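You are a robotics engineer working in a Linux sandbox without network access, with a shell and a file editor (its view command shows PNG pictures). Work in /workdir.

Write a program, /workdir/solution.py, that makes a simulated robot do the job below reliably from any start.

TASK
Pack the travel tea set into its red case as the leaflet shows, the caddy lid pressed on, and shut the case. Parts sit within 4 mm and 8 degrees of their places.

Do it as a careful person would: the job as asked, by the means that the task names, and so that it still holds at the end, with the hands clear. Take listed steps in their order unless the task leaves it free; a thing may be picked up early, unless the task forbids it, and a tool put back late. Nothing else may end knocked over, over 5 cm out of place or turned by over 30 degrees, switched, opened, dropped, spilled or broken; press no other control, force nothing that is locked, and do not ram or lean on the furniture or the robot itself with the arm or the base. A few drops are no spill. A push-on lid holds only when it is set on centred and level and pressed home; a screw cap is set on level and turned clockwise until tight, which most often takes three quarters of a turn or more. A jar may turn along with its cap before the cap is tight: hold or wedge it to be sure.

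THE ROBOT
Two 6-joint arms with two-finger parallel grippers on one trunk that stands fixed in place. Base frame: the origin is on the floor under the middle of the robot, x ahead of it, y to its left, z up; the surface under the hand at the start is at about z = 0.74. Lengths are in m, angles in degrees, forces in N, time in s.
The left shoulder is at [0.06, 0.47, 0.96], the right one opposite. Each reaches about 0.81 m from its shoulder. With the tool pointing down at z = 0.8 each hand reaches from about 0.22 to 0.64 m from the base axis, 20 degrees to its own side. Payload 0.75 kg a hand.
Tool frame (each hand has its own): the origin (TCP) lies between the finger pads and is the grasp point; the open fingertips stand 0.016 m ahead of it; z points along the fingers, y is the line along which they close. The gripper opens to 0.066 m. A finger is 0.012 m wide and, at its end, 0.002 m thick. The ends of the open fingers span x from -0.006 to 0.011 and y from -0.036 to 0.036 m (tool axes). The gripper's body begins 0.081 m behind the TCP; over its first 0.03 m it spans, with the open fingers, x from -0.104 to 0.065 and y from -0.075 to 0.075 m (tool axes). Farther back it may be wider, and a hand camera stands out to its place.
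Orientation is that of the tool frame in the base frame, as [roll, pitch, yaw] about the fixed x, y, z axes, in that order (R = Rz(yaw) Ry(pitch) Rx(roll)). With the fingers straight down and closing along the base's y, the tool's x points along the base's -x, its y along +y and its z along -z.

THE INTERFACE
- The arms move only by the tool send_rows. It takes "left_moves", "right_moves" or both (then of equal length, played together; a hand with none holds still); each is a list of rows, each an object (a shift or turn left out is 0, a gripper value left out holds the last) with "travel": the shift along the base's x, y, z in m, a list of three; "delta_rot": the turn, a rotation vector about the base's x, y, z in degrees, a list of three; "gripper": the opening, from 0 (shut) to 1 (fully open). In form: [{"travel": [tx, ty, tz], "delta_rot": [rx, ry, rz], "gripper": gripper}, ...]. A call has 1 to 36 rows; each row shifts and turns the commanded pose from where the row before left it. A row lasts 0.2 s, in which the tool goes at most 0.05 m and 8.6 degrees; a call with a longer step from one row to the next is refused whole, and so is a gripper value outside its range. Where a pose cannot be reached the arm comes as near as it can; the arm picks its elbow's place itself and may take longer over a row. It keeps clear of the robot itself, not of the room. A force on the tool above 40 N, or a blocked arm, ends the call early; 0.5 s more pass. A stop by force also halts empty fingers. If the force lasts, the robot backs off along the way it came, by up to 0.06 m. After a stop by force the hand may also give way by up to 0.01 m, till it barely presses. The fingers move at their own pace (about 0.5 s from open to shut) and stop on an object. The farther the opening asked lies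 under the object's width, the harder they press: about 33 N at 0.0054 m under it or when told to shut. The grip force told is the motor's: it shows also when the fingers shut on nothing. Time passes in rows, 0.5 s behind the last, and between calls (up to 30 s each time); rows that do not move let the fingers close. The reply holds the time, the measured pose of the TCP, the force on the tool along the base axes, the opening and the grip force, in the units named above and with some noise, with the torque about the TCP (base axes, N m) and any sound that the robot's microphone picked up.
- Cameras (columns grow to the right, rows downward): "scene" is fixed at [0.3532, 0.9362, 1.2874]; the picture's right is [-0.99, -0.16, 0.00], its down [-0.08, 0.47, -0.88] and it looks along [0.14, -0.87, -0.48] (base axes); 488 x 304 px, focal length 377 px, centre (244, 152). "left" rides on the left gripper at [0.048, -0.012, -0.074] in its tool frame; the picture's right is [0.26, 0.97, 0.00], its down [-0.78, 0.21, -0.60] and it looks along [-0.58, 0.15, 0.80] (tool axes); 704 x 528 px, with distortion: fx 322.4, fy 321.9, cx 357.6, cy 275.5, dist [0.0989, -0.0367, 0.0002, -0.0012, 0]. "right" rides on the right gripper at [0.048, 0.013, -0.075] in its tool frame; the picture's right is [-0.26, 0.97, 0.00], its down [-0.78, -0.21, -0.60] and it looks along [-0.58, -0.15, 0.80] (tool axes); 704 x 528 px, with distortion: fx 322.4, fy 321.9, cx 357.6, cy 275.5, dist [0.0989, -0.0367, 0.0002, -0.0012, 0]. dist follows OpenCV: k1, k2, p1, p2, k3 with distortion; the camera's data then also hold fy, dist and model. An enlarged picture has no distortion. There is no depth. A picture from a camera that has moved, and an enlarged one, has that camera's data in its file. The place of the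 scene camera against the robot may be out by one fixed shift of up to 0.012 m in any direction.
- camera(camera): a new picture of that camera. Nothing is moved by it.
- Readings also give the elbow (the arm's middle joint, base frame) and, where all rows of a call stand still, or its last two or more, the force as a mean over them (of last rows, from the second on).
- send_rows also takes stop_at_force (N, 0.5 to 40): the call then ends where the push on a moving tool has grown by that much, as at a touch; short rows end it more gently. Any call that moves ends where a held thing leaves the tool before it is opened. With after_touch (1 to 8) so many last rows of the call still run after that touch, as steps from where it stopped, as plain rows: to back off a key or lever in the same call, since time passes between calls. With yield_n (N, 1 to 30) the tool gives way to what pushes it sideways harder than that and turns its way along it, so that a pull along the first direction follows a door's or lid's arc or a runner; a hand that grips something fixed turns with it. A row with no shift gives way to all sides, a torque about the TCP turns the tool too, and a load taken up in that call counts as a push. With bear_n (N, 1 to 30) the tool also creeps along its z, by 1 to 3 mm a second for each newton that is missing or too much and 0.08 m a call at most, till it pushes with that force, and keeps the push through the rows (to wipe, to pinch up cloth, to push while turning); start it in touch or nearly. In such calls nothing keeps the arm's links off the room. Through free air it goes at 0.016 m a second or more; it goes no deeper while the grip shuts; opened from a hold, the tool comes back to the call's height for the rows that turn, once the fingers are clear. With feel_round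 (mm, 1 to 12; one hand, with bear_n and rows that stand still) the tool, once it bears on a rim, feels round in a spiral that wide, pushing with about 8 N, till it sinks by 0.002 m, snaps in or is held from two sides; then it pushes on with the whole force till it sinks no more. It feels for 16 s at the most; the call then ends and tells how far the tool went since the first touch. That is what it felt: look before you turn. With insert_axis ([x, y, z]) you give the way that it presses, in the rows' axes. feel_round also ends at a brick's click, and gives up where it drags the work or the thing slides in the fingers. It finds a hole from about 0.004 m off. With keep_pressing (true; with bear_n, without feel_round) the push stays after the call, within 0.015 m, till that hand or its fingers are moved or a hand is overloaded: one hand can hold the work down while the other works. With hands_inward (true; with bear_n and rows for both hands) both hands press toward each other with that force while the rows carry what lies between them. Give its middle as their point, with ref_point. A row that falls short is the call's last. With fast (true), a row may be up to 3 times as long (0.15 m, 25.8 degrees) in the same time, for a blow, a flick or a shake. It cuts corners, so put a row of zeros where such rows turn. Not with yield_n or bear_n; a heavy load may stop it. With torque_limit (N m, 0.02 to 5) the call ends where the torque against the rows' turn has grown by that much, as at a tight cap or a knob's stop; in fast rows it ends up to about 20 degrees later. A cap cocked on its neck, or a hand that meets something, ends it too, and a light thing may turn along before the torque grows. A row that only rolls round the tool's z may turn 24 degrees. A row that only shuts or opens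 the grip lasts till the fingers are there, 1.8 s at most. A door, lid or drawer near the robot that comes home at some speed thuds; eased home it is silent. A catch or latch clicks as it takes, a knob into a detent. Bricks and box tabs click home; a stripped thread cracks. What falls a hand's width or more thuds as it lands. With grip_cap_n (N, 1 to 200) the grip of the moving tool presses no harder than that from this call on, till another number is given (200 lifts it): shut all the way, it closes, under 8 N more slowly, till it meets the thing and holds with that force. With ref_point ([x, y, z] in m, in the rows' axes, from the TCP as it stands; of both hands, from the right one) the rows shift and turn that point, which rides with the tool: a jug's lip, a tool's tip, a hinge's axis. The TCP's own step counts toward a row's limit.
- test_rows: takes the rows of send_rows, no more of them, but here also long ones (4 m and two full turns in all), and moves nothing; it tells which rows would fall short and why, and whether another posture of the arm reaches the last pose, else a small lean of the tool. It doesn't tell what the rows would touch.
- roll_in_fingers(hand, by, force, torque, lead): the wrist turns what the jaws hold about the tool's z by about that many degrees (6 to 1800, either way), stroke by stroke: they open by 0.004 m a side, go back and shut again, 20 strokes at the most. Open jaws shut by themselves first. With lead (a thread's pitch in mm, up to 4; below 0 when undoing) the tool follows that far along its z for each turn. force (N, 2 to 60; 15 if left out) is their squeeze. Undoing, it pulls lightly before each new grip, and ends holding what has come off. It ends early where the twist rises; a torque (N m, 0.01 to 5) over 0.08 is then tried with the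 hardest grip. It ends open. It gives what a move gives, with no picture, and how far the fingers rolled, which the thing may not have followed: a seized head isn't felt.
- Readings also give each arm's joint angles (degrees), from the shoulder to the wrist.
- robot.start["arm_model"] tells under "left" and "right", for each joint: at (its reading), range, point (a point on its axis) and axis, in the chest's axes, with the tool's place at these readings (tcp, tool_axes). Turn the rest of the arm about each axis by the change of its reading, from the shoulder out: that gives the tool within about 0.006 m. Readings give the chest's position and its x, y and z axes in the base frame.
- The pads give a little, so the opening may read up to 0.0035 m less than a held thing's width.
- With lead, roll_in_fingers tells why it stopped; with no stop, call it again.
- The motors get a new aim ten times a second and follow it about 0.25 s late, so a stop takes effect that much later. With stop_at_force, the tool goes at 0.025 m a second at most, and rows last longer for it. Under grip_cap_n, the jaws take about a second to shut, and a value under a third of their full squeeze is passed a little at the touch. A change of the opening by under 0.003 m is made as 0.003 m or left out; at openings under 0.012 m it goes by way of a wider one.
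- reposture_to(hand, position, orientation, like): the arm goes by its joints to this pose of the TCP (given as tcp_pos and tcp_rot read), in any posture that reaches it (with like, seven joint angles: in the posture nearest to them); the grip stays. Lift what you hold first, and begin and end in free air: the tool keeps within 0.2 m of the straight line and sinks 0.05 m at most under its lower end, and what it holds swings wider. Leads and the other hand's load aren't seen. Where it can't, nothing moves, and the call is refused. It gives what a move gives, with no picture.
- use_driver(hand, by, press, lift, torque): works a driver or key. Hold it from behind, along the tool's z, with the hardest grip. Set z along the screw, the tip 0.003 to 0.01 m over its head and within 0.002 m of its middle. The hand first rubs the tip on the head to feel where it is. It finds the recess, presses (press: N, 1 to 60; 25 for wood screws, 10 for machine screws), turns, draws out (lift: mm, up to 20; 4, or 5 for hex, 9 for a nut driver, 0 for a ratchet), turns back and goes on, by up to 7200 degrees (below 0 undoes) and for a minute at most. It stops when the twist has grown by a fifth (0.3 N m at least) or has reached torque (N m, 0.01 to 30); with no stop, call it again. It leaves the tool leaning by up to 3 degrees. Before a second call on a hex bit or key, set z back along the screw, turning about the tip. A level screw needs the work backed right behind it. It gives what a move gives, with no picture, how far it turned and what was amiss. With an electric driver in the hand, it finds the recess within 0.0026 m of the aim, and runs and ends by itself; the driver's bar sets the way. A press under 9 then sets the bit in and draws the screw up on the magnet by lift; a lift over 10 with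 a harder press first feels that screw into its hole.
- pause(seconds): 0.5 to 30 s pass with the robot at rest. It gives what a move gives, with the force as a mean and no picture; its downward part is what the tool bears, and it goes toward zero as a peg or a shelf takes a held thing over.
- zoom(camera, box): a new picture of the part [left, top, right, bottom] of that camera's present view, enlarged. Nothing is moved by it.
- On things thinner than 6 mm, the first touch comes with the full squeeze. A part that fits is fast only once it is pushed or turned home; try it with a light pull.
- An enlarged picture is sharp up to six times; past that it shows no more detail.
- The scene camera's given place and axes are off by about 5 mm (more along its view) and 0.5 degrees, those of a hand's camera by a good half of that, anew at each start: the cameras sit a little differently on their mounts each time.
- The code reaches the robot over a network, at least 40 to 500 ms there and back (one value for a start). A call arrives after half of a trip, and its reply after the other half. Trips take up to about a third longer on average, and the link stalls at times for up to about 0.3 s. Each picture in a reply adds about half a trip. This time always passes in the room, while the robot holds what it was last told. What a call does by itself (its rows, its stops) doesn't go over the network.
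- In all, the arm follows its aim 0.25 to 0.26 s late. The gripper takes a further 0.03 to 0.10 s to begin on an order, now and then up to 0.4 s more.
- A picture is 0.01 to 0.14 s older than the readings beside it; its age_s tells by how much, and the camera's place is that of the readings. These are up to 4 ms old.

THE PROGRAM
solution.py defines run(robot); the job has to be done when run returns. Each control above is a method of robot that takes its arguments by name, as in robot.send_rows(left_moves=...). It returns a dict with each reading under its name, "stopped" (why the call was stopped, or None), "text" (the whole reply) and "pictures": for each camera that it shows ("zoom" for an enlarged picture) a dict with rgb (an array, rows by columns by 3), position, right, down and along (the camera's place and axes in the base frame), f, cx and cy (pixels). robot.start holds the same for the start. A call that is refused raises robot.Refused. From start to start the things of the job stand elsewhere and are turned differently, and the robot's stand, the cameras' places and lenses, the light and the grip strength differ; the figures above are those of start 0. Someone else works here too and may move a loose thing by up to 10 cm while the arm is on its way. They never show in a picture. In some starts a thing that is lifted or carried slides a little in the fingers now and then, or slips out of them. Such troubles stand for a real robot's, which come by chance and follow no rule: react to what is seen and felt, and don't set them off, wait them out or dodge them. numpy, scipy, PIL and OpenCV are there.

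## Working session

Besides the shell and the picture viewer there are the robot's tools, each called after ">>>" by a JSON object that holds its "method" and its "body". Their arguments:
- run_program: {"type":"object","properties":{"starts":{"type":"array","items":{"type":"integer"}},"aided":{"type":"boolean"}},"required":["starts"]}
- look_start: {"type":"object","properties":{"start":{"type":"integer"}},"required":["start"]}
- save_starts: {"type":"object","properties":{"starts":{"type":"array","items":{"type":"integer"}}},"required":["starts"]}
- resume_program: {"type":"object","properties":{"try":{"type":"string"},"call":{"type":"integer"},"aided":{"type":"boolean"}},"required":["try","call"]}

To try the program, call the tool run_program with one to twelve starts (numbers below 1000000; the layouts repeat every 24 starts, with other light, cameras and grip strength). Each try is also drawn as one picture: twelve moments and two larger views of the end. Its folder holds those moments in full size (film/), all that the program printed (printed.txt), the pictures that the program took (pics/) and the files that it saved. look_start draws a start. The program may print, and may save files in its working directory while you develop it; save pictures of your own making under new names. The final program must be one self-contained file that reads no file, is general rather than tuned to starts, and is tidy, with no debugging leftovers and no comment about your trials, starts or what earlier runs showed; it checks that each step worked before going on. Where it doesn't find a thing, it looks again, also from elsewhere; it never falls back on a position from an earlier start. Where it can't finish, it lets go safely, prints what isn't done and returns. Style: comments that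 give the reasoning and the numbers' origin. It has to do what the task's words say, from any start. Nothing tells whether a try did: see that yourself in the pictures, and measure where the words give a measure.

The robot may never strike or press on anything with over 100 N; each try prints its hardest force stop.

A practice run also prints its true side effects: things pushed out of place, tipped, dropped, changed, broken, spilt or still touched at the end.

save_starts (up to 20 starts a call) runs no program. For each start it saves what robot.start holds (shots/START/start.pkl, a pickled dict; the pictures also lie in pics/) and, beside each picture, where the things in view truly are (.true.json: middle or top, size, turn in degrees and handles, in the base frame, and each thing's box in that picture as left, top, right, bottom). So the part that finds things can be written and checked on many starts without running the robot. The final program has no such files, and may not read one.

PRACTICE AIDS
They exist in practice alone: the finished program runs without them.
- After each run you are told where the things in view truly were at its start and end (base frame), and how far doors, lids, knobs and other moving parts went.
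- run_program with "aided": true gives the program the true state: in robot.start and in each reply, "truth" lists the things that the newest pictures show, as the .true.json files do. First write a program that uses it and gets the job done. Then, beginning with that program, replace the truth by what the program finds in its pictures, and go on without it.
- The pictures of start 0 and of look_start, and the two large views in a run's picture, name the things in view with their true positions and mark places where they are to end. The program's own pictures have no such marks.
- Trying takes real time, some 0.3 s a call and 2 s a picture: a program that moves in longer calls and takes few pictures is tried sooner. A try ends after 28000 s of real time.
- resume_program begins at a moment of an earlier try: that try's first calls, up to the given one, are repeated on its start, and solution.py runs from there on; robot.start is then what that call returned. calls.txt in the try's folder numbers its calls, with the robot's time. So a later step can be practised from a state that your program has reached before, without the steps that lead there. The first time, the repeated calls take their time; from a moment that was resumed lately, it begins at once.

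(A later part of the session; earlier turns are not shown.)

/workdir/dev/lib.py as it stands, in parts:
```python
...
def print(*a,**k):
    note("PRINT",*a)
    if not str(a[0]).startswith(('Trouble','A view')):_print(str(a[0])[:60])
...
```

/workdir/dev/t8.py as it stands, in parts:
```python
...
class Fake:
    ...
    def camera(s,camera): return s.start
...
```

>>> {"method": "resume_program", "body": {"try": "064_start152", "call": 846, "aided": true}}

```text
start 152: the program ran to its end; ended at 1186 s after 2 calls; force stops 0; side effects: tea lid is still touched; picture: runs/072_start152/film.png
truly, at the start (base frame, m): tea case middle [0.448, -0.129, 0.756], turned -74.0 degrees; clay teapot middle [0.372, -0.426, 0.769], turned 101.0 degrees; infuser basket middle [0.583, 0.288, 0.762], turned -93.0 degrees; teapot lid middle [0.526, -0.374, 0.752], turned 102.0 degrees; porcelain jug middle [0.4, 0.344, 0.774], turned -114.0 degrees; small tea caddy middle [0.352, 0.136, 0.77], turned 108.0 degrees; caddy stopper middle [0.369, 0.247, 0.75], turned 78.0 degrees; small tea cup middle [0.446, 0.147, 0.758], turned 155.0 degrees; small tea cup middle [0.607, 0.385, 0.758], turned 22.0 degrees; small tea cup middle [0.529, -0.51, 0.758], turned 19.0 degrees; small tea cup middle [0.526, -0.592, 0.758], turned -4.0 degrees; bamboo tongs middle [0.595, 0.151, 0.748], turned 72.0 degrees; bamboo scoop middle [0.752, -0.302, 0.748], turned 80.0 degrees; caddy lid middle [0.345, -0.519, 0.756], turned -165.0 degrees; tea case lid middle [0.634, -0.076, 0.874], turned to 102.0 degrees (shut 0.0, open 102.0)
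truly, at the end (base frame, m): tea case middle [0.445, -0.13, 0.756], turned -74.0 degrees; clay teapot middle [0.467, -0.022, 0.783], turned -74.0 degrees; infuser basket middle [0.473, -0.019, 0.798], turned -126.0 degrees; porcelain jug middle [0.494, -0.111, 0.787], turned -70.0 degrees; small tea cup middle [0.373, -0.113, 0.772], turned 93.0 degrees; small tea cup middle [0.353, -0.045, 0.772], turned -36.0 degrees; small tea cup middle [0.393, -0.182, 0.772], turned 65.0 degrees; small tea cup middle [0.413, -0.252, 0.772], turned 41.0 degrees; bamboo tongs middle [0.426, -0.076, 0.771], turned -74.0 degrees; tea case lid middle [0.507, -0.112, 0.892], turned to 41.6 degrees (shut 0.0, open 102.0)
truly, parts that move: tea case lid turns from 0 (shut) to 102 (open) degrees: 102 at the start, 41.6 to 102 on the way, 41.6 at the end
right_tcp_pos: [0.3853, -0.1444, 0.9598]
right_tcp_rot: [-133.6, 5.5, -77.9]
right_force: [5.6, 6.6, -5.2]
right_torque: [0.09, -0.02, 0.21]
right_opening: 0.0072
scene [('tea case', [0.445, -0.13, 0.756], -74.0, 0), ('porcelain jug', [0.494, -0.111, 0.787], -70.0, 0), ('brass strainer', [0.497, -0.104, 0.825], -3.0, 27), ('tea case lid', [0.507, -0.112, 0.892], None, None)]
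right [('tea case', [0.445, -0.13, 0.756], -74.0, 0), ('porcelain jug', [0.494, -0.111, 0.787], -70.0, 0), ('tea case lid', [0.507, -0.112, 0.892], None, None)]
```

>>> {"method": "resume_program", "body": {"try": "064_start152", "call": 847, "aided": true}}

```text
start 152: the program ran to its end; ended at 1187 s after 2 calls; force stops 0; side effects: tea lid is still touched; picture: runs/073_start152/film.png
truly, at the start (base frame, m): tea case middle [0.448, -0.129, 0.756], turned -74.0 degrees; clay teapot middle [0.372, -0.426, 0.769], turned 101.0 degrees; infuser basket middle [0.583, 0.288, 0.762], turned -93.0 degrees; teapot lid middle [0.526, -0.374, 0.752], turned 102.0 degrees; porcelain jug middle [0.4, 0.344, 0.774], turned -114.0 degrees; small tea caddy middle [0.352, 0.136, 0.77], turned 108.0 degrees; caddy stopper middle [0.369, 0.247, 0.75], turned 78.0 degrees; small tea cup middle [0.446, 0.147, 0.758], turned 155.0 degrees; small tea cup middle [0.607, 0.385, 0.758], turned 22.0 degrees; small tea cup middle [0.529, -0.51, 0.758], turned 19.0 degrees; small tea cup middle [0.526, -0.592, 0.758], turned -4.0 degrees; bamboo tongs middle [0.595, 0.151, 0.748], turned 72.0 degrees; bamboo scoop middle [0.752, -0.302, 0.748], turned 80.0 degrees; caddy lid middle [0.345, -0.519, 0.756], turned -165.0 degrees; tea case lid middle [0.634, -0.076, 0.874], turned to 102.0 degrees (shut 0.0, open 102.0)
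truly, at the end (base frame, m): tea case middle [0.445, -0.13, 0.756], turned -74.0 degrees; clay teapot middle [0.467, -0.022, 0.783], turned -74.0 degrees; porcelain jug middle [0.494, -0.111, 0.787], turned -70.0 degrees; small tea cup middle [0.372, -0.113, 0.772], turned 93.0 degrees; small tea cup middle [0.352, -0.045, 0.772], turned -36.0 degrees; small tea cup middle [0.392, -0.183, 0.772], turned 65.0 degrees; small tea cup middle [0.413, -0.252, 0.772], turned 41.0 degrees; bamboo tongs middle [0.426, -0.076, 0.771], turned -74.0 degrees; tea case lid middle [0.495, -0.116, 0.886], turned to 35.8 degrees (shut 0.0, open 102.0)
truly, parts that move: tea case lid turns from 0 (shut) to 102 (open) degrees: 102 at the start, 35.8 to 102 on the way, 35.8 at the end
right_tcp_pos: [0.3674, -0.1495, 0.9418]
right_tcp_rot: [-137.4, 5.3, -78.1]
right_force: [3.3, 3.8, -4.0]
right_torque: [-0.09, 0.0, 0.02]
right_opening: 0.0072
scene [('tea case', [0.445, -0.13, 0.756], -74.0, 0), ('porcelain jug', [0.494, -0.111, 0.787], -70.0, 0), ('brass strainer', [0.497, -0.104, 0.825], -3.0, 27), ('tea case lid', [0.495, -0.116, 0.886], None, None)]
right [('tea case', [0.445, -0.13, 0.756], -74.0, 0), ('porcelain jug', [0.494, -0.111, 0.787], -70.0, 0), ('tea case lid', [0.495, -0.116, 0.886], None, None)]
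```

```bash
cd /workdir && cp keep/solution_c.py solution.py
```

```text
(no output)
```

```bash
cd /workdir && cat > dev/probe4.py <<'EOF'
import numpy as np
from scipy.spatial.transform import Rotation as R
def show(robot, k):
    r = robot.camera(camera='scene')
    print(k, [(t['name'][-8:], t.get('centre') or t.get('middle') or t.get('top'), t.get('yaw'), t.get('tilt')) for t in r.get('truth', []) if 'case' in t['name'] or 'strain' in t['name'] or 'jug' in t['name']])
def run(robot):
    a = R.from_euler('xyz', [-129.7, 5.9, -77.5], degrees=True); b = R.from_euler('xyz', [-137.4, 5.3, -78.1], degrees=True)
    rv = (b * a.inv()).as_rotvec(degrees=True); tr = np.array([0.3674, -0.1495, 0.9418]) - [0.4047, -0.1389, 0.9751]
    for k in range(8):
        r = robot.send_rows(right_moves=[{'travel': (tr / 8).tolist(), 'delta_rot': (rv / 8).tolist()}])
        print(r['right_tcp_pos'], r['right_force'], [l for l in r['text'].splitlines() if 'heard' in l])
        show(robot, k)
EOF
cp dev/probe4.py solution.py
```

```text
(no output)
```

>>> {"method": "resume_program", "body": {"try": "064_start152", "call": 845, "aided": true}}

```text
start 152: the program ran to its end; ended at 1192 s after 16 calls; force stops 0; side effects: tea lid is still touched; picture: runs/074_start152/film.png
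truly, at the start (base frame, m): tea case middle [0.448, -0.129, 0.756], turned -74.0 degrees; clay teapot middle [0.372, -0.426, 0.769], turned 101.0 degrees; infuser basket middle [0.583, 0.288, 0.762], turned -93.0 degrees; teapot lid middle [0.526, -0.374, 0.752], turned 102.0 degrees; porcelain jug middle [0.4, 0.344, 0.774], turned -114.0 degrees; small tea caddy middle [0.352, 0.136, 0.77], turned 108.0 degrees; caddy stopper middle [0.369, 0.247, 0.75], turned 78.0 degrees; small tea cup middle [0.446, 0.147, 0.758], turned 155.0 degrees; small tea cup middle [0.607, 0.385, 0.758], turned 22.0 degrees; small tea cup middle [0.529, -0.51, 0.758], turned 19.0 degrees; small tea cup middle [0.526, -0.592, 0.758], turned -4.0 degrees; bamboo tongs middle [0.595, 0.151, 0.748], turned 72.0 degrees; bamboo scoop middle [0.752, -0.302, 0.748], turned 80.0 degrees; caddy lid middle [0.345, -0.519, 0.756], turned -165.0 degrees; tea case lid middle [0.634, -0.076, 0.874], turned to 102.0 degrees (shut 0.0, open 102.0)
truly, at the end (base frame, m): tea case middle [0.445, -0.13, 0.756], turned -74.0 degrees; clay teapot middle [0.467, -0.022, 0.783], turned -74.0 degrees; porcelain jug middle [0.495, -0.11, 0.787], turned -73.0 degrees; small tea cup middle [0.373, -0.113, 0.772], turned 93.0 degrees; small tea cup middle [0.353, -0.045, 0.772], turned -36.0 degrees; small tea cup middle [0.393, -0.182, 0.772], turned 65.0 degrees; small tea cup middle [0.413, -0.252, 0.772], turned 41.0 degrees; bamboo tongs middle [0.426, -0.076, 0.771], turned -74.0 degrees; tea case lid middle [0.497, -0.115, 0.887], turned to 36.4 degrees (shut 0.0, open 102.0)
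truly, parts that move: tea case lid turns from 0 (shut) to 102 (open) degrees: 102 at the start, 36.4 to 102 on the way, 36.4 at the end
[0.4022, -0.1397, 0.9731] [7.5, 8.6, -4.6] []
0 [('tea case', [0.446, -0.13, 0.756], -74.0, 0), ('lain jug', [0.495, -0.11, 0.787], -73.0, 0), ('strainer', [0.501, -0.108, 0.818], 87.0, 0), ('case lid', [0.517, -0.109, 0.895], None, None)]
[0.3975, -0.141, 0.9689] [7.0, 9.2, -3.4] []
1 [('tea case', [0.446, -0.13, 0.756], -74.0, 0), ('lain jug', [0.495, -0.11, 0.787], -73.0, 0), ('strainer', [0.501, -0.108, 0.818], 87.0, 0), ('case lid', [0.514, -0.11, 0.894], None, None)]
[0.3922, -0.1422, 0.9645] [8.0, 9.1, -4.0] []
2 [('tea case', [0.446, -0.13, 0.756], -74.0, 0), ('lain jug', [0.495, -0.11, 0.787], -73.0, 0), ('strainer', [0.501, -0.108, 0.818], 87.0, 0), ('case lid', [0.511, -0.111, 0.893], None, None)]
[0.388, -0.1433, 0.9602] [8.4, 9.2, -4.0] []
3 [('tea case', [0.446, -0.13, 0.756], -74.0, 0), ('lain jug', [0.495, -0.11, 0.787], -73.0, 0), ('strainer', [0.501, -0.108, 0.818], 87.0, 0), ('case lid', [0.508, -0.112, 0.892], None, None)]
[0.3835, -0.1446, 0.9562] [8.2, 8.8, -4.4] []
4 [('tea case', [0.446, -0.13, 0.756], -74.0, 0), ('lain jug', [0.495, -0.11, 0.787], -73.0, 0), ('strainer', [0.501, -0.108, 0.818], 87.0, 0), ('case lid', [0.506, -0.112, 0.891], None, None)]
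[0.3801, -0.1456, 0.9529] [6.7, 9.3, -3.3] []
5 [('tea case', [0.445, -0.13, 0.756], -74.0, 0), ('lain jug', [0.495, -0.11, 0.787], -73.0, 0), ('strainer', [0.5, -0.108, 0.818], 87.0, 0), ('case lid', [0.503, -0.113, 0.89], None, None)]
[0.3741, -0.1471, 0.9469] [7.7, 11.7, -4.3] []
6 [('tea case', [0.445, -0.13, 0.756], -74.0, 0), ('lain jug', [0.495, -0.11, 0.787], -73.0, 0), ('strainer', [0.5, -0.108, 0.818], 87.0, 0), ('case lid', [0.499, -0.114, 0.888], None, None)]
[0.3704, -0.1483, 0.9431] [9.1, 11.0, -5.3] []
7 [('tea case', [0.445, -0.13, 0.756], -74.0, 0), ('lain jug', [0.495, -0.11, 0.787], -73.0, 0), ('strainer', [0.5, -0.108, 0.818], 87.0, 0), ('case lid', [0.497, -0.115, 0.887], None, None)]
```

```bash
cd /workdir && cp keep/solution_c.py solution.py
```

```text
(no output)
```

```bash
cd /workdir && cat src/40_vision.py
```

```text
# ---------------------------------------------------------------- pictures

class Lens:
    def __init__(self, picture):
        self.focal = np.array([picture['f'], picture.get('fy', picture['f'])])
        self.centre = np.array([picture['cx'], picture['cy']]) - 0.5     # from pixel edges to indices
        self.distortion = np.array(picture.get('dist', np.zeros(5)), float)
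        self.shape = picture['rgb'].shape[:2]

    def pixels(self, points):
        """Where points in the camera's frame appear."""
        depth = np.maximum(points[..., 2], 2 * MM)
        x, y = points[..., 0] / depth, points[..., 1] / depth
        k1, k2, p1, p2, k3 = self.distortion
        r2 = np.minimum(x * x + y * y, 2.2)     # the formula only holds up to the picture's corners
        gain = 1 + r2 * (k1 + r2 * (k2 + r2 * k3))
        near_x, near_y = np.clip(x, -1.5, 1.5), np.clip(y, -1.5, 1.5)
        return np.stack([x * gain + 2 * p1 * near_x * near_y + p2 * (r2 + 2 * near_x ** 2),
                         y * gain + 2 * p2 * near_x * near_y + p1 * (r2 + 2 * near_y ** 2)],
                        -1) * self.focal + self.centre

    def free_of(self, bodies):
        """A mask of the pixels that none of these convex bodies (their corners) covers."""
        mask = np.ones(self.shape, np.uint8)
        for corners in bodies:
            ahead, behind = corners[corners[:, 2] >= 5 * MM], corners[corners[:, 2] < 5 * MM]
            if len(ahead) == 0:
                continue
            # What lies behind the camera is cut off.
            share = (ahead[:, None, 2:] - 5 * MM) / (ahead[:, None, 2:] - behind[:, 2:])
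            cuts = (ahead[:, None] + share * (behind - ahead[:, None])).reshape(-1, 3)
            hull = cv2.convexHull(np.round(self.pixels(np.r_[ahead, cuts])).astype(np.int32))
            cv2.fillConvexPoly(mask, hull, 0)
        return cv2.erode(mask, np.ones((7, 7), np.uint8), borderValue=0)


def camera_pose(picture):
    axes = np.c_[picture['right'], picture['down'], picture['along']]
    return frame(picture['position'], Rotation.from_matrix(axes).as_matrix())


def sample(image, pixels):
    """The image's values at the pixels; zero outside it."""
    flat = pixels.reshape(-1, 2).astype(np.float32)
    padded = np.resize(flat, (-(-len(flat) // 1000), 1000, 2))      # remap takes a map of limited sides
    values = cv2.remap(image, padded, None, cv2.INTER_LINEAR)
    return values.reshape(-1, *image.shape[2:])[:len(flat)].reshape(pixels.shape[:-1] + image.shape[2:])


def strength(change, signed):
    """How strong an edge is; signed, only one that gets brighter counts."""
    return change[..., 1] if signed else norm(change) / np.sqrt(3)


def finger_bodies(arm):
    """The two fingers' corners in the frame of the hand's camera."""
    to_eye = inverse(arm.eye) @ arm.tool
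    return [carry(to_eye, finger_corners(arm.opening, side, levels))
            for side in (-1, 1) for levels in ((-0.5, 56), (56, 66, 74))]


class View:
    """A new picture from a hand's camera, with the calibrated pose that it was taken from."""

    def __init__(self, arm):
        picture = arm.robot.camera(camera=arm.side)['pictures'][arm.side]
        # The arm creeps on after a move, so its pose is taken from the picture's own data.
        arm.joints = arm.joints_for(camera_pose(picture) @ inverse(arm.mount), 0 * arm.errors)
        self.arm, self.lens, self.joints = arm, arm.lens, arm.joints
        self.eye, self.tool = arm.eye, arm.tool
        self.fingers = finger_bodies(arm)
        self.free = self.lens.free_of(self.fingers)
        if arm.held:
            arm.held.pose = self.tool @ arm.hold
        # Edges are judged by ratios, which are the same in light and in shade. The 12 grey
        # levels keep the grain of dark places down.
        self.image = cv2.GaussianBlur(np.asarray(picture['rgb'], np.float32), (0, 0), 0.9) + 12

    def pixels(self, points):
        return self.lens.pixels((points - self.eye[:3, 3]) @ self.eye[:3, :3])

    def mask(self, solids):
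        """From now on, leaves out what these solids and the fingers cover."""
        to_eye = inverse(self.eye)
        self.free = self.lens.free_of(self.fingers + [carry(to_eye, solid.corners()) for solid in solids])
        return self

    def colours(self, points):
        """The logarithms of the colours at those of the points that can be seen."""
        pixels = self.pixels(points)
        return np.log(sample(self.image, pixels)[sample(self.free, pixels) > 0])

    def trace(self, outline, pose):
        """An outline's pixels, the unit normals there, and which of its samples can be seen."""
        back = np.swapaxes(pose[..., :3, :3], -1, -2)
        points = carry(pose, outline[:, 0])
        pixels = self.pixels(points)
        along = self.pixels(points + 1e-4 * outline[:, 1] @ back) - pixels
        normals = along[..., ::-1] * [-1, 1] / (norm(along)[..., None] + 1e-12)
        faces = np.sum((self.eye[:3, 3] - points) * (outline[:, 2] @ back), -1) > 0
        return pixels, normals, faces & (sample(self.free, pixels) > 0)

    def change(self, pixels, normals, width):
        """By what share each colour changes across each pixel.

        The pixels come in rows, each of which is held against its mean brightness.
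        """
        after, before = (sample(self.image, pixels + side * width * normals) for side in (1, -1))
        return 2 * (after - before) / (np.mean(after + before, -2, keepdims=True) + 1)

    def edges_near(self, outline, pose, reach, signed):
        """Looks across the outline, up to reach pixels, for the strongest edge at each sample."""
        pixels, normals, seen = self.trace(outline, pose)
        offsets = span(reach + 0.5, 0.5)
        # Five probes side by side, over 3 mm of the edge, even out the grain.
        abreast = self.pixels(carry(pose, outline[:, 0] + span(1.4, 0.7)[:, None, None] * MM * outline[:, 1]))
        probes = abreast[:, :, None] + offsets[:, None] * normals[:, None]
        steps = strength(self.change(probes, normals[:, None], 1.0).mean(0), signed) * sample(self.free, probes[2])
        best = np.argmax(steps * (1 - 0.4 * (offsets / offsets[-1]) ** 2), 1)
        inner = np.clip(best, 1, len(offsets) - 2)
        before, peak, after = (steps[np.arange(len(best)), inner + k] for k in (-1, 0, 1))
        offset = offsets[inner] + 0.25 * np.clip((before - after) / (before - 2 * peak + after - 1e-9), -2, 2)
        found = seen & (best == inner) & (peak > 0.035)     # above the grain
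        return pixels + offset[:, None] * normals, normals, found, seen


class Fit:
    """An outline laid on the edges in some views: its pose, and how many samples bear it out.

    spread tells how far the pose may be from the guess, along and about the guess's own axes.
    """

    def __init__(self, views, outline, guess, spread, reaches=(4, 3, 2), signed=False):
        six, spread = np.zeros(6), np.array(spread, float)
        for reach in reaches:
            edges = [view.edges_near(outline, guess @ small_move(six), reach, signed) for view in views]
            for _ in range(3):              # Gauss-Newton steps in which stray edges count for little
                poses = guess @ small_move(six + np.r_[np.zeros((1, 6)), 1e-5 * np.eye(6)])
                gaps = np.concatenate([
                    np.sum((view.pixels(carry(poses, outline[found, 0])) - at[found]) * normals[found], -1)
                    for view, (at, normals, found, _) in zip(views, edges)], 1)
                slopes = (gaps[1:] - gaps[0]) / 1e-5
                weighted = slopes / (1 + (gaps[0] / (0.25 * reach)) ** 2)
                # Doubt is the pose's covariance if each sample were a pixel off.
                self.doubt = np.linalg.inv(weighted @ slopes.T + np.diag(spread ** -2))
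                six -= self.doubt @ (weighted @ gaps[0] + six / spread ** 2)
        self.pose = guess @ small_move(six)
        self.seen = sum(int(edge[3].sum()) for edge in edges)
        # An edge bears the outline out if it lies within a pixel of it, or 0.4 mm from close by.
        nearest = min(norm(view.eye[:3, 3] - self.pose[:3, 3]) for view in views)
        self.hits = int(np.sum(np.abs(gaps[0]) < max(0.9, 0.4 * MM * views[0].lens.focal[0] / nearest)))
        self.share = self.hits / max(self.seen, 1)


def ranked(views, outline, poses, width):
    """Many poses, first those in which the outline lies on the most edges, give or take width pixels."""
    total, count = np.zeros(len(poses)), np.zeros(len(poses))
    for view in views:
        for first in range(0, len(poses), 1500):
            some = slice(first, first + 1500)
            pixels, normals, seen = view.trace(outline, poses[some])
            steps = strength(view.change(pixels[..., None, :], normals[..., None, :], width), False)[..., 0]
            total[some] += np.sum(seen * steps / (steps + 0.15), 1)
            count[some] += seen.sum(1)
    return poses[np.argsort(-total / (count + 0.3 * len(outline)))]


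def locate(views, outline, poses, width, spread):
    """The best fit from any of the likeliest poses; a single start may take a rim's one side for the other."""
    fits, guesses = [], ranked(views, outline[::2], poses, width)[:200]
    while len(guesses) and len(fits) < 3 + 9 // len(views) and not (fits and fits[-1].share > 0.8):
        fits.append(Fit(views, outline, guesses[0], spread, (width + 1.5, 2.5, 2)))
        points = carry(guesses, outline[::8, 0])
        guesses = guesses[norm(points - points[0]).max(1) > 1.6 * MM]       # closer ones would end the same
    return max(fits, key=lambda fit: fit.hits)


class Chart:
    """A level patch of the room, onto which pictures are drawn as seen from straight above."""

    def __init__(self, low, high, cell):
        self.cell = cell
        xs, ys = (np.arange(low[k], high[k], cell) for k in (0, 1))
        self.places = grid(xs, ys).reshape(len(xs), len(ys), 2)

    def at(self, layer, places):
        """The values of a layer over the chart, at any places."""
        return sample(layer, ((places - self.places[0, 0]) / self.cell)[..., ::-1])

    def draw(self, view, z):
        """The logarithms of the view's colours at height z, and where they could be seen."""
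        pixels = view.pixels(np.dstack([self.places, np.full(self.places.shape[:2], z)])).astype(np.float32)
        return (np.log(cv2.remap(view.image, pixels, None, cv2.INTER_LINEAR, borderMode=cv2.BORDER_REPLICATE)),
                cv2.remap(view.free, pixels, None, cv2.INTER_NEAREST).astype(np.float32))

    def edges(self, views, z):
        """The views' edges at height z, added up: cosine and sine of twice their bearing, and the weight.

        Only edges that truly lie at that height fall on the same cells in all views.
        """
        total = np.zeros((3, *self.places.shape[:2]), np.float32)
        for view in views:
            colours, seen = self.draw(view, z)
            dy, dx = (cv2.Sobel(colours, -1, *order, scale=1 / 8) for order in ((1, 0), (0, 1)))
            xx, yy, xy = (cv2.transform(product, np.ones((1, 3)) / 3) for product in (dx * dx, dy * dy, dx * dy))
            height = view.eye[2, 3] - z
            far = np.hypot(norm(self.places - view.eye[:2, 3]), height)
            weight = seen * np.minimum(1, 0.25 * height / far ** 2) ** 2    # less where pixels are coarse
            total += weight * np.array([xx - yy, 2 * xy, xx + yy + 0.002]) / (xx + yy + 0.002)
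        return total

    def kernel(self, outline, values=1):
        """A level outline as a kernel for correlate, which then gives a mean over its samples."""
        half = int(np.abs(outline[:, 0, :2]).max() / self.cell) + 2
        kernel = np.zeros((2 * half + 1, 2 * half + 1))
        np.add.at(kernel, tuple((np.round(outline[:, 0, :2] / self.cell).astype(int) + half).T), values)
        return kernel / len(outline)

    def match(self, edges, outline):
        """For a level outline laid on each cell: how well the edges follow it, from -1 to 1."""
        bearing = 2 * np.arctan2(outline[:, 1, 0], -outline[:, 1, 1])
        cos, sin, weight = (correlate(layer, self.kernel(outline, values))
                            for layer, values in zip(edges, (np.cos(bearing), np.sin(bearing), 1)))
        return (cos + sin) / (weight + 0.25)

    def peaks(self, score, count):
        """The cells of the highest peaks."""
        tops = np.where(score == cv2.dilate(score, np.ones((15, 15))), score, -1)
        return list(zip(*np.unravel_index(np.argsort(-tops, None)[:count], score.shape)))


def correlate(layer, kernel):
    return cv2.filter2D(layer.astype(np.float32), -1, kernel.astype(np.float32), borderType=cv2.BORDER_CONSTANT)


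# ---------------------------------------------------------------- finding the case

ANY_POSE = [0.03] * 3 + [8 * DEG] * 3       # a spread that covers an uncalibrated camera


def foam_pattern(places):
    """1 on the bright foam, -1 in its cut-outs and on the red rim, 0 beyond the case."""
    foam = np.all(np.abs(places) < FOAM_HALF, -1)
    for hole in HOLES.values():
        foam &= norm(places - hole[:2]) > hole[2]
    for slot in SLOTS.values():
        foam &= np.any(np.abs(places - slot[:2]) > slot[2:4], -1)
    return (2.0 * foam - 1) * np.all(np.abs(places) < CASE_HALF, -1)


def search_case(view):
    """Looks for the foam all over a view. Returns the likeliest fits, the best first."""
    chart = Chart((0.1, -0.6), (1.0, 0.6), 4 * MM)
    colours, seen = chart.draw(view, FOAM_TOP)
    around = cv2.GaussianBlur(colours[..., 1] * seen, (0, 0), 7) / (cv2.GaussianBlur(seen, (0, 0), 7) + 1e-3)
    contrast = np.tanh((colours[..., 1] - around) / 0.15) * seen
    side = span(0.196, chart.cell)
    offsets = grid(side, side).reshape(len(side), len(side), 2)
    guesses = []
    for yaw in np.arange(0, 360, 5) * DEG:
        score = correlate(contrast, foam_pattern(offsets @ turn('z', yaw)[:2, :2]))
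        guesses.append((score.max(), yaw, *chart.places.reshape(-1, 2)[score.argmax()]))
    fits = [Fit([view], FOAM_OUTLINE, upright((x, y, FOAM_TOP), yaw), ANY_POSE,
                (widest, widest, 10, 8, 5, 3, 3), signed=True)
            for _, yaw, x, y in sorted(guesses, reverse=True)[:5] for widest in (10, 20)]
    return sorted(fits, key=lambda fit: -fit.hits)
```

```bash
cd /workdir && sed -n 1,260p src/60_scene.py
```

```text
# ---------------------------------------------------------------- the scene and moving in it

SKY = TABLE + 0.30                          # the open lid and the leaflet stay below this
LOW_THINGS = Solid.between(np.eye(4), (0.15, -0.9, TABLE), (1.1, 0.9, TABLE + 0.07))    # wherever the parts stand
TABLE_TOP = Solid.between(np.eye(4), (0, -1, 0), (2, 1, TABLE))
POLAR_STEP = np.array([2.4 * DEG, 0.02, 0.02, 4 * DEG, 4 * DEG, 4 * DEG])     # each moves the hand by about 2 cm
SIGHTING_NOISE = np.array([0.25 * MM] * 3 + [0.07 * DEG] * 3)   # mostly the readings' rounding


class Scene:
    """What is known of the things on the table, and how the arms get about among them."""

    def __init__(self, robot):
        self.robot = robot
        self.arms = [Arm(robot, 'right'), Arm(robot, 'left')]
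        # The robot's own deck, and each arm's foot and waist on it.
        self.body = [Solid.between(np.eye(4), (-0.3, -0.6, TABLE), (0.176, 0.6, 0.838))] + [
            Solid.between(frame(arm.shoulder), (-radius, -radius, -0.13), (radius, radius, top), True)
            for arm in self.arms for radius, top in ((0.11, -0.1), (0.065, 0.05))]
        self.case = None
        self.lid_angle = LID_OPEN
        self.parts = tea_set()
        # Until the table has been surveyed, all that might stand on it counts as being there,
        # and the hands keep within the width of the robot's own stand.
        self.fixtures = [Solid.between(np.eye(4), (0.15, -0.9, TABLE), (1.1, 0.9, SKY - 0.02))]
        self.table = Solid.between(np.eye(4), (0.2, -0.6, 0), (0.85, 0.6, 2))
        self.busy = self.arms[0]            # the arm that was last sent somewhere
        self.random = np.random.default_rng(0)

    def solids(self, without=()):
        solids = self.body + self.fixtures + walls_round(self.table)
        if self.case is not None:
            tray, *lid, handle = case_solids(self.case, self.lid_angle)
            for name, pieces in (('tray', [tray]), ('lid', lid), ('handle', [handle])):
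                solids += pieces * (name not in without)
        for part in self.parts:
            if part.pose is not None and part not in without:
                solids += part.solids()
            elif part.pose is None and part.lost_at is not None and 'lost' not in without:
                size = 0.1 + part.radius
                solids.append(Solid.between(frame(part.lost_at), (-size, -size, 0), (size, size, part.height), True))
        return solids

    def put_case(self, pose):
        """Notes a new pose of the case; what is packed goes along with it."""
        pose = upright(pose[:3, 3], yaw_of(pose))
        for part in self.parts:
            if part.packed:
                part.pose = pose @ inverse(self.case) @ part.pose
        self.case = pose

    @contextlib.contextmanager
    def supposing(self, case=None, lid_angle=None, gone=(), more=()):
        """For planning: the scene with the case or its lid elsewhere, some parts gone or more solids."""
        before = self.case, self.lid_angle, self.fixtures, [part.pose for part in self.parts]
        if case is not None:
            self.put_case(case)
        if lid_angle is not None:
            self.lid_angle = lid_angle
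        self.fixtures = self.fixtures + list(more)
        for part in gone:
            part.pose = None
        try:
            yield
        finally:
            self.case, self.lid_angle, self.fixtures, poses = before
            for part, pose in zip(self.parts, poses):
                part.pose = pose

    def loose_parts(self):
        return [part for part in self.parts if part.pose is not None and not part.packed
                and all(part is not arm.held for arm in self.arms)]

    # -- paths

    @staticmethod
    def polar(arm, tool):
        """A tool pose as heading, range and height from the shoulder, swing off plumb, and roll."""
        x, y, _ = tool[:3, 3] - arm.shoulder
        heading = np.arctan2(y, x)
        rotation = turn('z', -heading) @ tool[:3, :3] @ DOWN
        return np.r_[heading, np.hypot(x, y), tool[2, 3], Rotation.from_matrix(rotation).as_euler('YXZ')]

    @staticmethod
    def tools_at(arm, polars):
        heading, reach, z, pitch, lean, roll = polars.T
        place = np.c_[arm.shoulder[0] + reach * np.cos(heading), arm.shoulder[1] + reach * np.sin(heading), z]
        return frame(place, turn('z', heading) @ turn('y', pitch) @ turn('x', lean) @ turn('z', roll) @ DOWN)

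    def sweep(self, arm, stations):
        """Tool poses through polar stations. Such a way stays in reach and never overwinds the wrist."""
        legs = [np.linspace(a, b, 2 * int(norm((b - a) / POLAR_STEP) / 2) + 3)[1:]
                for a, b in zip(stations, stations[1:]) if np.any(a != b)]
        return self.tools_at(arm, np.concatenate(legs))

    def low_way(self, arm, start, goal, lacks):
        """Stations for carrying: round other things rather than over them, as crockery breaks in a long fall.

        It is the cheapest way through a lattice about the direct one. lacks tells how much room tool poses lack.
        """
        way, low = (goal - start) / POLAR_STEP, min(start[2], goal[2])
        aside = np.r_[-way[1], way[0], 0, 0, 0, 0] / (norm(way[:2]) + 1e-9)
        nodes = grid(np.linspace(0, 1, int(norm(way) / 0.7) + 2), span(7, 0.7),
                     np.arange(low, max(start[2], goal[2], low + 0.08) + 0.02, 0.01))
        stations = start + nodes[:, :2] @ [way, aside] * POLAR_STEP
        stations[:, 2] = nodes[:, 2]
        stations = np.r_[[start, goal], stations]
        tools = self.tools_at(arm, stations)
        brink = np.maximum(self.table.distance(tools[:, :3, 3]) + 0.08, 0)      # from there a part may roll off
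        # Being 3 cm higher doubles the cost of a step. The 3 mm to spare are for the corners that steps cut.
        costs = 1 + ((stations[:, 2] - low + 2 * brink) / 0.03) ** 2 + np.clip(lacks(tools) / MM + 3, 0, 100) ** 2
        tree = cKDTree(stations / POLAR_STEP)
        steps = tree.sparse_distance_matrix(tree, 1.3, output_type='coo_matrix')
        onward, chosen = dijkstra(steps.multiply(costs), indices=1, return_predecessors=True)[1], [0]
        while onward[chosen[-1]] > 1:
            chosen.append(onward[chosen[-1]])
        stations = stations[chosen + [1]]
        return [start, *(stations[:-2] + 2 * stations[1:-1] + stations[2:]) / 4, goal]

    @staticmethod
    def detours(start, goal):
        """Lists of stations from start to goal, the low and short ones first."""
        yield [start, goal]
        for z in np.arange(max(start[2], goal[2]), SKY + 0.12, 0.02):
            above = [np.r_[end[:2], z, end[3:]] for end in (start, goal)]
            yield [start, *above, goal]
            for reach in (0.5, 0.42, 0.34):
                if reach < max(start[1], goal[1]):
                    drawn_in = [np.r_[end[0], min(reach, end[1]), end[2:]] for end in above]
                    lifted = [np.r_[end[:2], min(z, end[2] + 0.08), end[3:]] for end in (start, goal)]
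                    yield [start, lifted[0], *drawn_in, lifted[1], goal]

    def explore(self, start, goal, is_clear):
        """Stations from start to goal, or None: clear ways branch out at random from both, till two can be joined."""
        def nearest(ways, station):
            return ways[np.argmin(norm(([way[-1] for way in ways] - station) / POLAR_STEP))]

        trees = [[start]], [[goal]]
        low = np.minimum(start, goal) - POLAR_STEP * (10, 10, 0, 8, 4, 12)
        high = np.maximum(start, goal) + POLAR_STEP * (10, 3, 15, 8, 4, 12)
        for k in range(3000):
            target = self.random.uniform(low, high)
            way = nearest(trees[k % 2], target)
            way = way + [way[-1] + (target - way[-1]) * 3 / norm((target - way[-1]) / POLAR_STEP)]
            if is_clear(way[-2:]):
                trees[k % 2].append(way)
                rest = nearest(trees[1 - k % 2], way[-1])
                if is_clear([way[-1], rest[-1]]):
                    stations = rest + way[::-1] if k % 2 else way + rest[::-1]
                    for i in range(len(stations) - 2, 0, -1):       # needless corners are cut
                        if is_clear(stations[i - 1:i + 2:2]):
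                            del stations[i]
                    note('explored', k, len(stations))  #DEV
                    return stations
        return None

    def route(self, arm, tool, opening):
        """The lowest way to a tool pose that keeps clear of everything."""
        solids = self.solids(without=[arm.held]) + [TABLE_TOP]
        ends = np.array([arm.tool, tool])
        at_ends = arm.clearance(ends, solids, opening, loaded=True)
        least_leeway = min(0.0, *arm.leeway(ends)) - 0.3 * DEG

        def lacks(tools):
            """The moving arm strays by about 1 cm; less room than 18 mm will do only where an end has less."""
            from_ends = norm(tools[:, None, :3, 3] - ends[:, :3, 3])
            wanted = np.minimum(18 * MM, (at_ends - MM + 0.1 * from_ends).min(1))
            wanted[arm.leeway(tools) < least_leeway] = np.inf
            return wanted - arm.clearance(tools, solids, opening, loaded=True)

        def lack(stations):
            tools = self.sweep(arm, stations)
            flips = np.abs(np.diff(arm.joints_for(tools), axis=0)).max() > 1
            return np.inf if flips else lacks(tools).max()

        start, goal = (self.polar(arm, end) for end in ends)
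        if arm.held:
            stations = self.low_way(arm, start, goal, lacks)
            note('low way', len(stations), lack(stations) / MM)  #DEV
            if lack(stations) < 3 * MM:
                return self.sweep(arm, stations)[1::2]
        best = (8 * MM, None)
        for stations in self.detours(start, goal):
            best = min(best, (lack(stations), stations), key=lambda way: way[0])
            if best[0] <= 0:
                break
        else:
            stations = self.explore(start, goal, lambda way: lack(way) < best[0] / 2) or best[1]
        if stations is None:
            raise Trouble(f'the {arm.side} arm has no clear way')
        return self.sweep(arm, stations)[1::2]

    def travel(self, arm, tool, opening=None):
        """Moves a hand through free air, the other arm first out of its way."""
        for other in self.arms:
            if other is not arm and self.in_the_way(other, arm, tool):
                self.park(other)
        self.busy = arm
        arm.follow(self.route(arm, tool, max(arm.opening, opening or 0)), opening, 0.6 if arm.held else 1.0)
        arm.reckon()

    @staticmethod
    def in_the_way(other, arm, tool):
        """Hands are 0.12 m in radius; the idle one keeps twice that and more to its own side."""
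        furthest = max(other.outward * tool[1, 3], other.outward * arm.tool[1, 3])
        return other.outward * other.tool[1, 3] < min(furthest + 0.32, 0.45)

    def park(self, arm):
        """Draws the hand back to before its own shoulder."""
        tools = frame(grid((arm.shoulder[0] + 0.24,), (arm.shoulder[1],), (TABLE + 0.18, SKY + 0.04)), DOWN)
        low_is_free = arm.clearance(tools, self.solids(), arm.opening)[0] > 0.03
        self.busy = arm
        arm.follow(self.route(arm, tools[0 if low_is_free else 1], arm.opening))

    # -- choosing where to look from

    def viewpoints(self, arm, targets, distances, count=500):
        """Random reachable and free tool poses from which the camera points at one of the targets."""
        uniform = self.random.uniform
        targets = targets[self.random.integers(len(targets), size=count)]
        heading = np.arctan2(*(targets - arm.shoulder).T[1::-1]) + uniform(-110, 110, count) * DEG
        rotations = tool_rotation(heading, uniform(-30, 35, count) * DEG, uniform(-30, 30, count) * DEG)
        # The picture is free of the fingers above its middle.
        sight = carry(inverse(arm.tool) @ arm.eye, uniform(*distances, (count, 1)) * [0, -0.28, 0.96])
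        tools = frame(targets - (rotations @ sight[..., None])[..., 0], rotations)
        tools = tools[(arm.leeway(tools) > 4 * DEG) & (tools[:, 2, 3] > TABLE + 0.06) & (tools[:, 0, 3] > 0.2)]
        return tools[arm.clearance(tools, self.solids(without=[arm.held]), FULL_OPEN, loaded=True) > 30 * MM]

    def sight_of(self, arm, tools, points):
        """For each tool pose and point, 0 if it is hidden, else the sine of the view's steepness."""
        eyes = tools @ inverse(arm.tool) @ arm.eye
        free = arm.lens.free_of(finger_bodies(arm))
        free = cv2.erode(free, np.ones((25, 25), np.uint8), borderValue=0)
        seen = sample(free, arm.lens.pixels(carry(inverse(eyes), points))) > 0
        if self.case is not None:
            lid = Solid.between(lid_pose(self.case, self.lid_angle), (-CASE_HALF[0], -2 * CASE_HALF[1], 0),
                                (CASE_HALF[0], 0, LID_DEPTH))
            seen &= ~lid.hides(eyes[:, None, :3, 3], points)
        rays = eyes[:, None, :3, 3] - points
        return seen * rays[..., 2] / norm(rays)

    def tour(self, arm, tools):
        """Visits the tool poses, always the nearest next, and yields a view from each."""
        tools = list(tools)
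        while tools:
            ways = [np.abs(arm.joints_for(tool) - arm.joints).max() for tool in tools]
            try:
                self.travel(arm, tools.pop(int(np.argmin(ways))), None if arm.held else FULL_OPEN)
            except Trouble as trouble:
                print('A view is left out:', trouble)
                continue
            view = View(arm)
            yield view.mask(case_solids(self.case, self.lid_angle)[1:] + (arm.held.solids() if arm.held else []))

    def scan(self, arm, points, count, distances, earlier=()):
        """Up to count views that, with the earlier ones, show each point twice or more, steeply."""
        def worth_of(who, poses):
            ranges = norm((poses @ inverse(who.tool) @ who.eye)[:, None, :3, 3] - points)
            return self.sight_of(who, poses, points) ** 2 * np.minimum(1, 0.35 / ranges)
```

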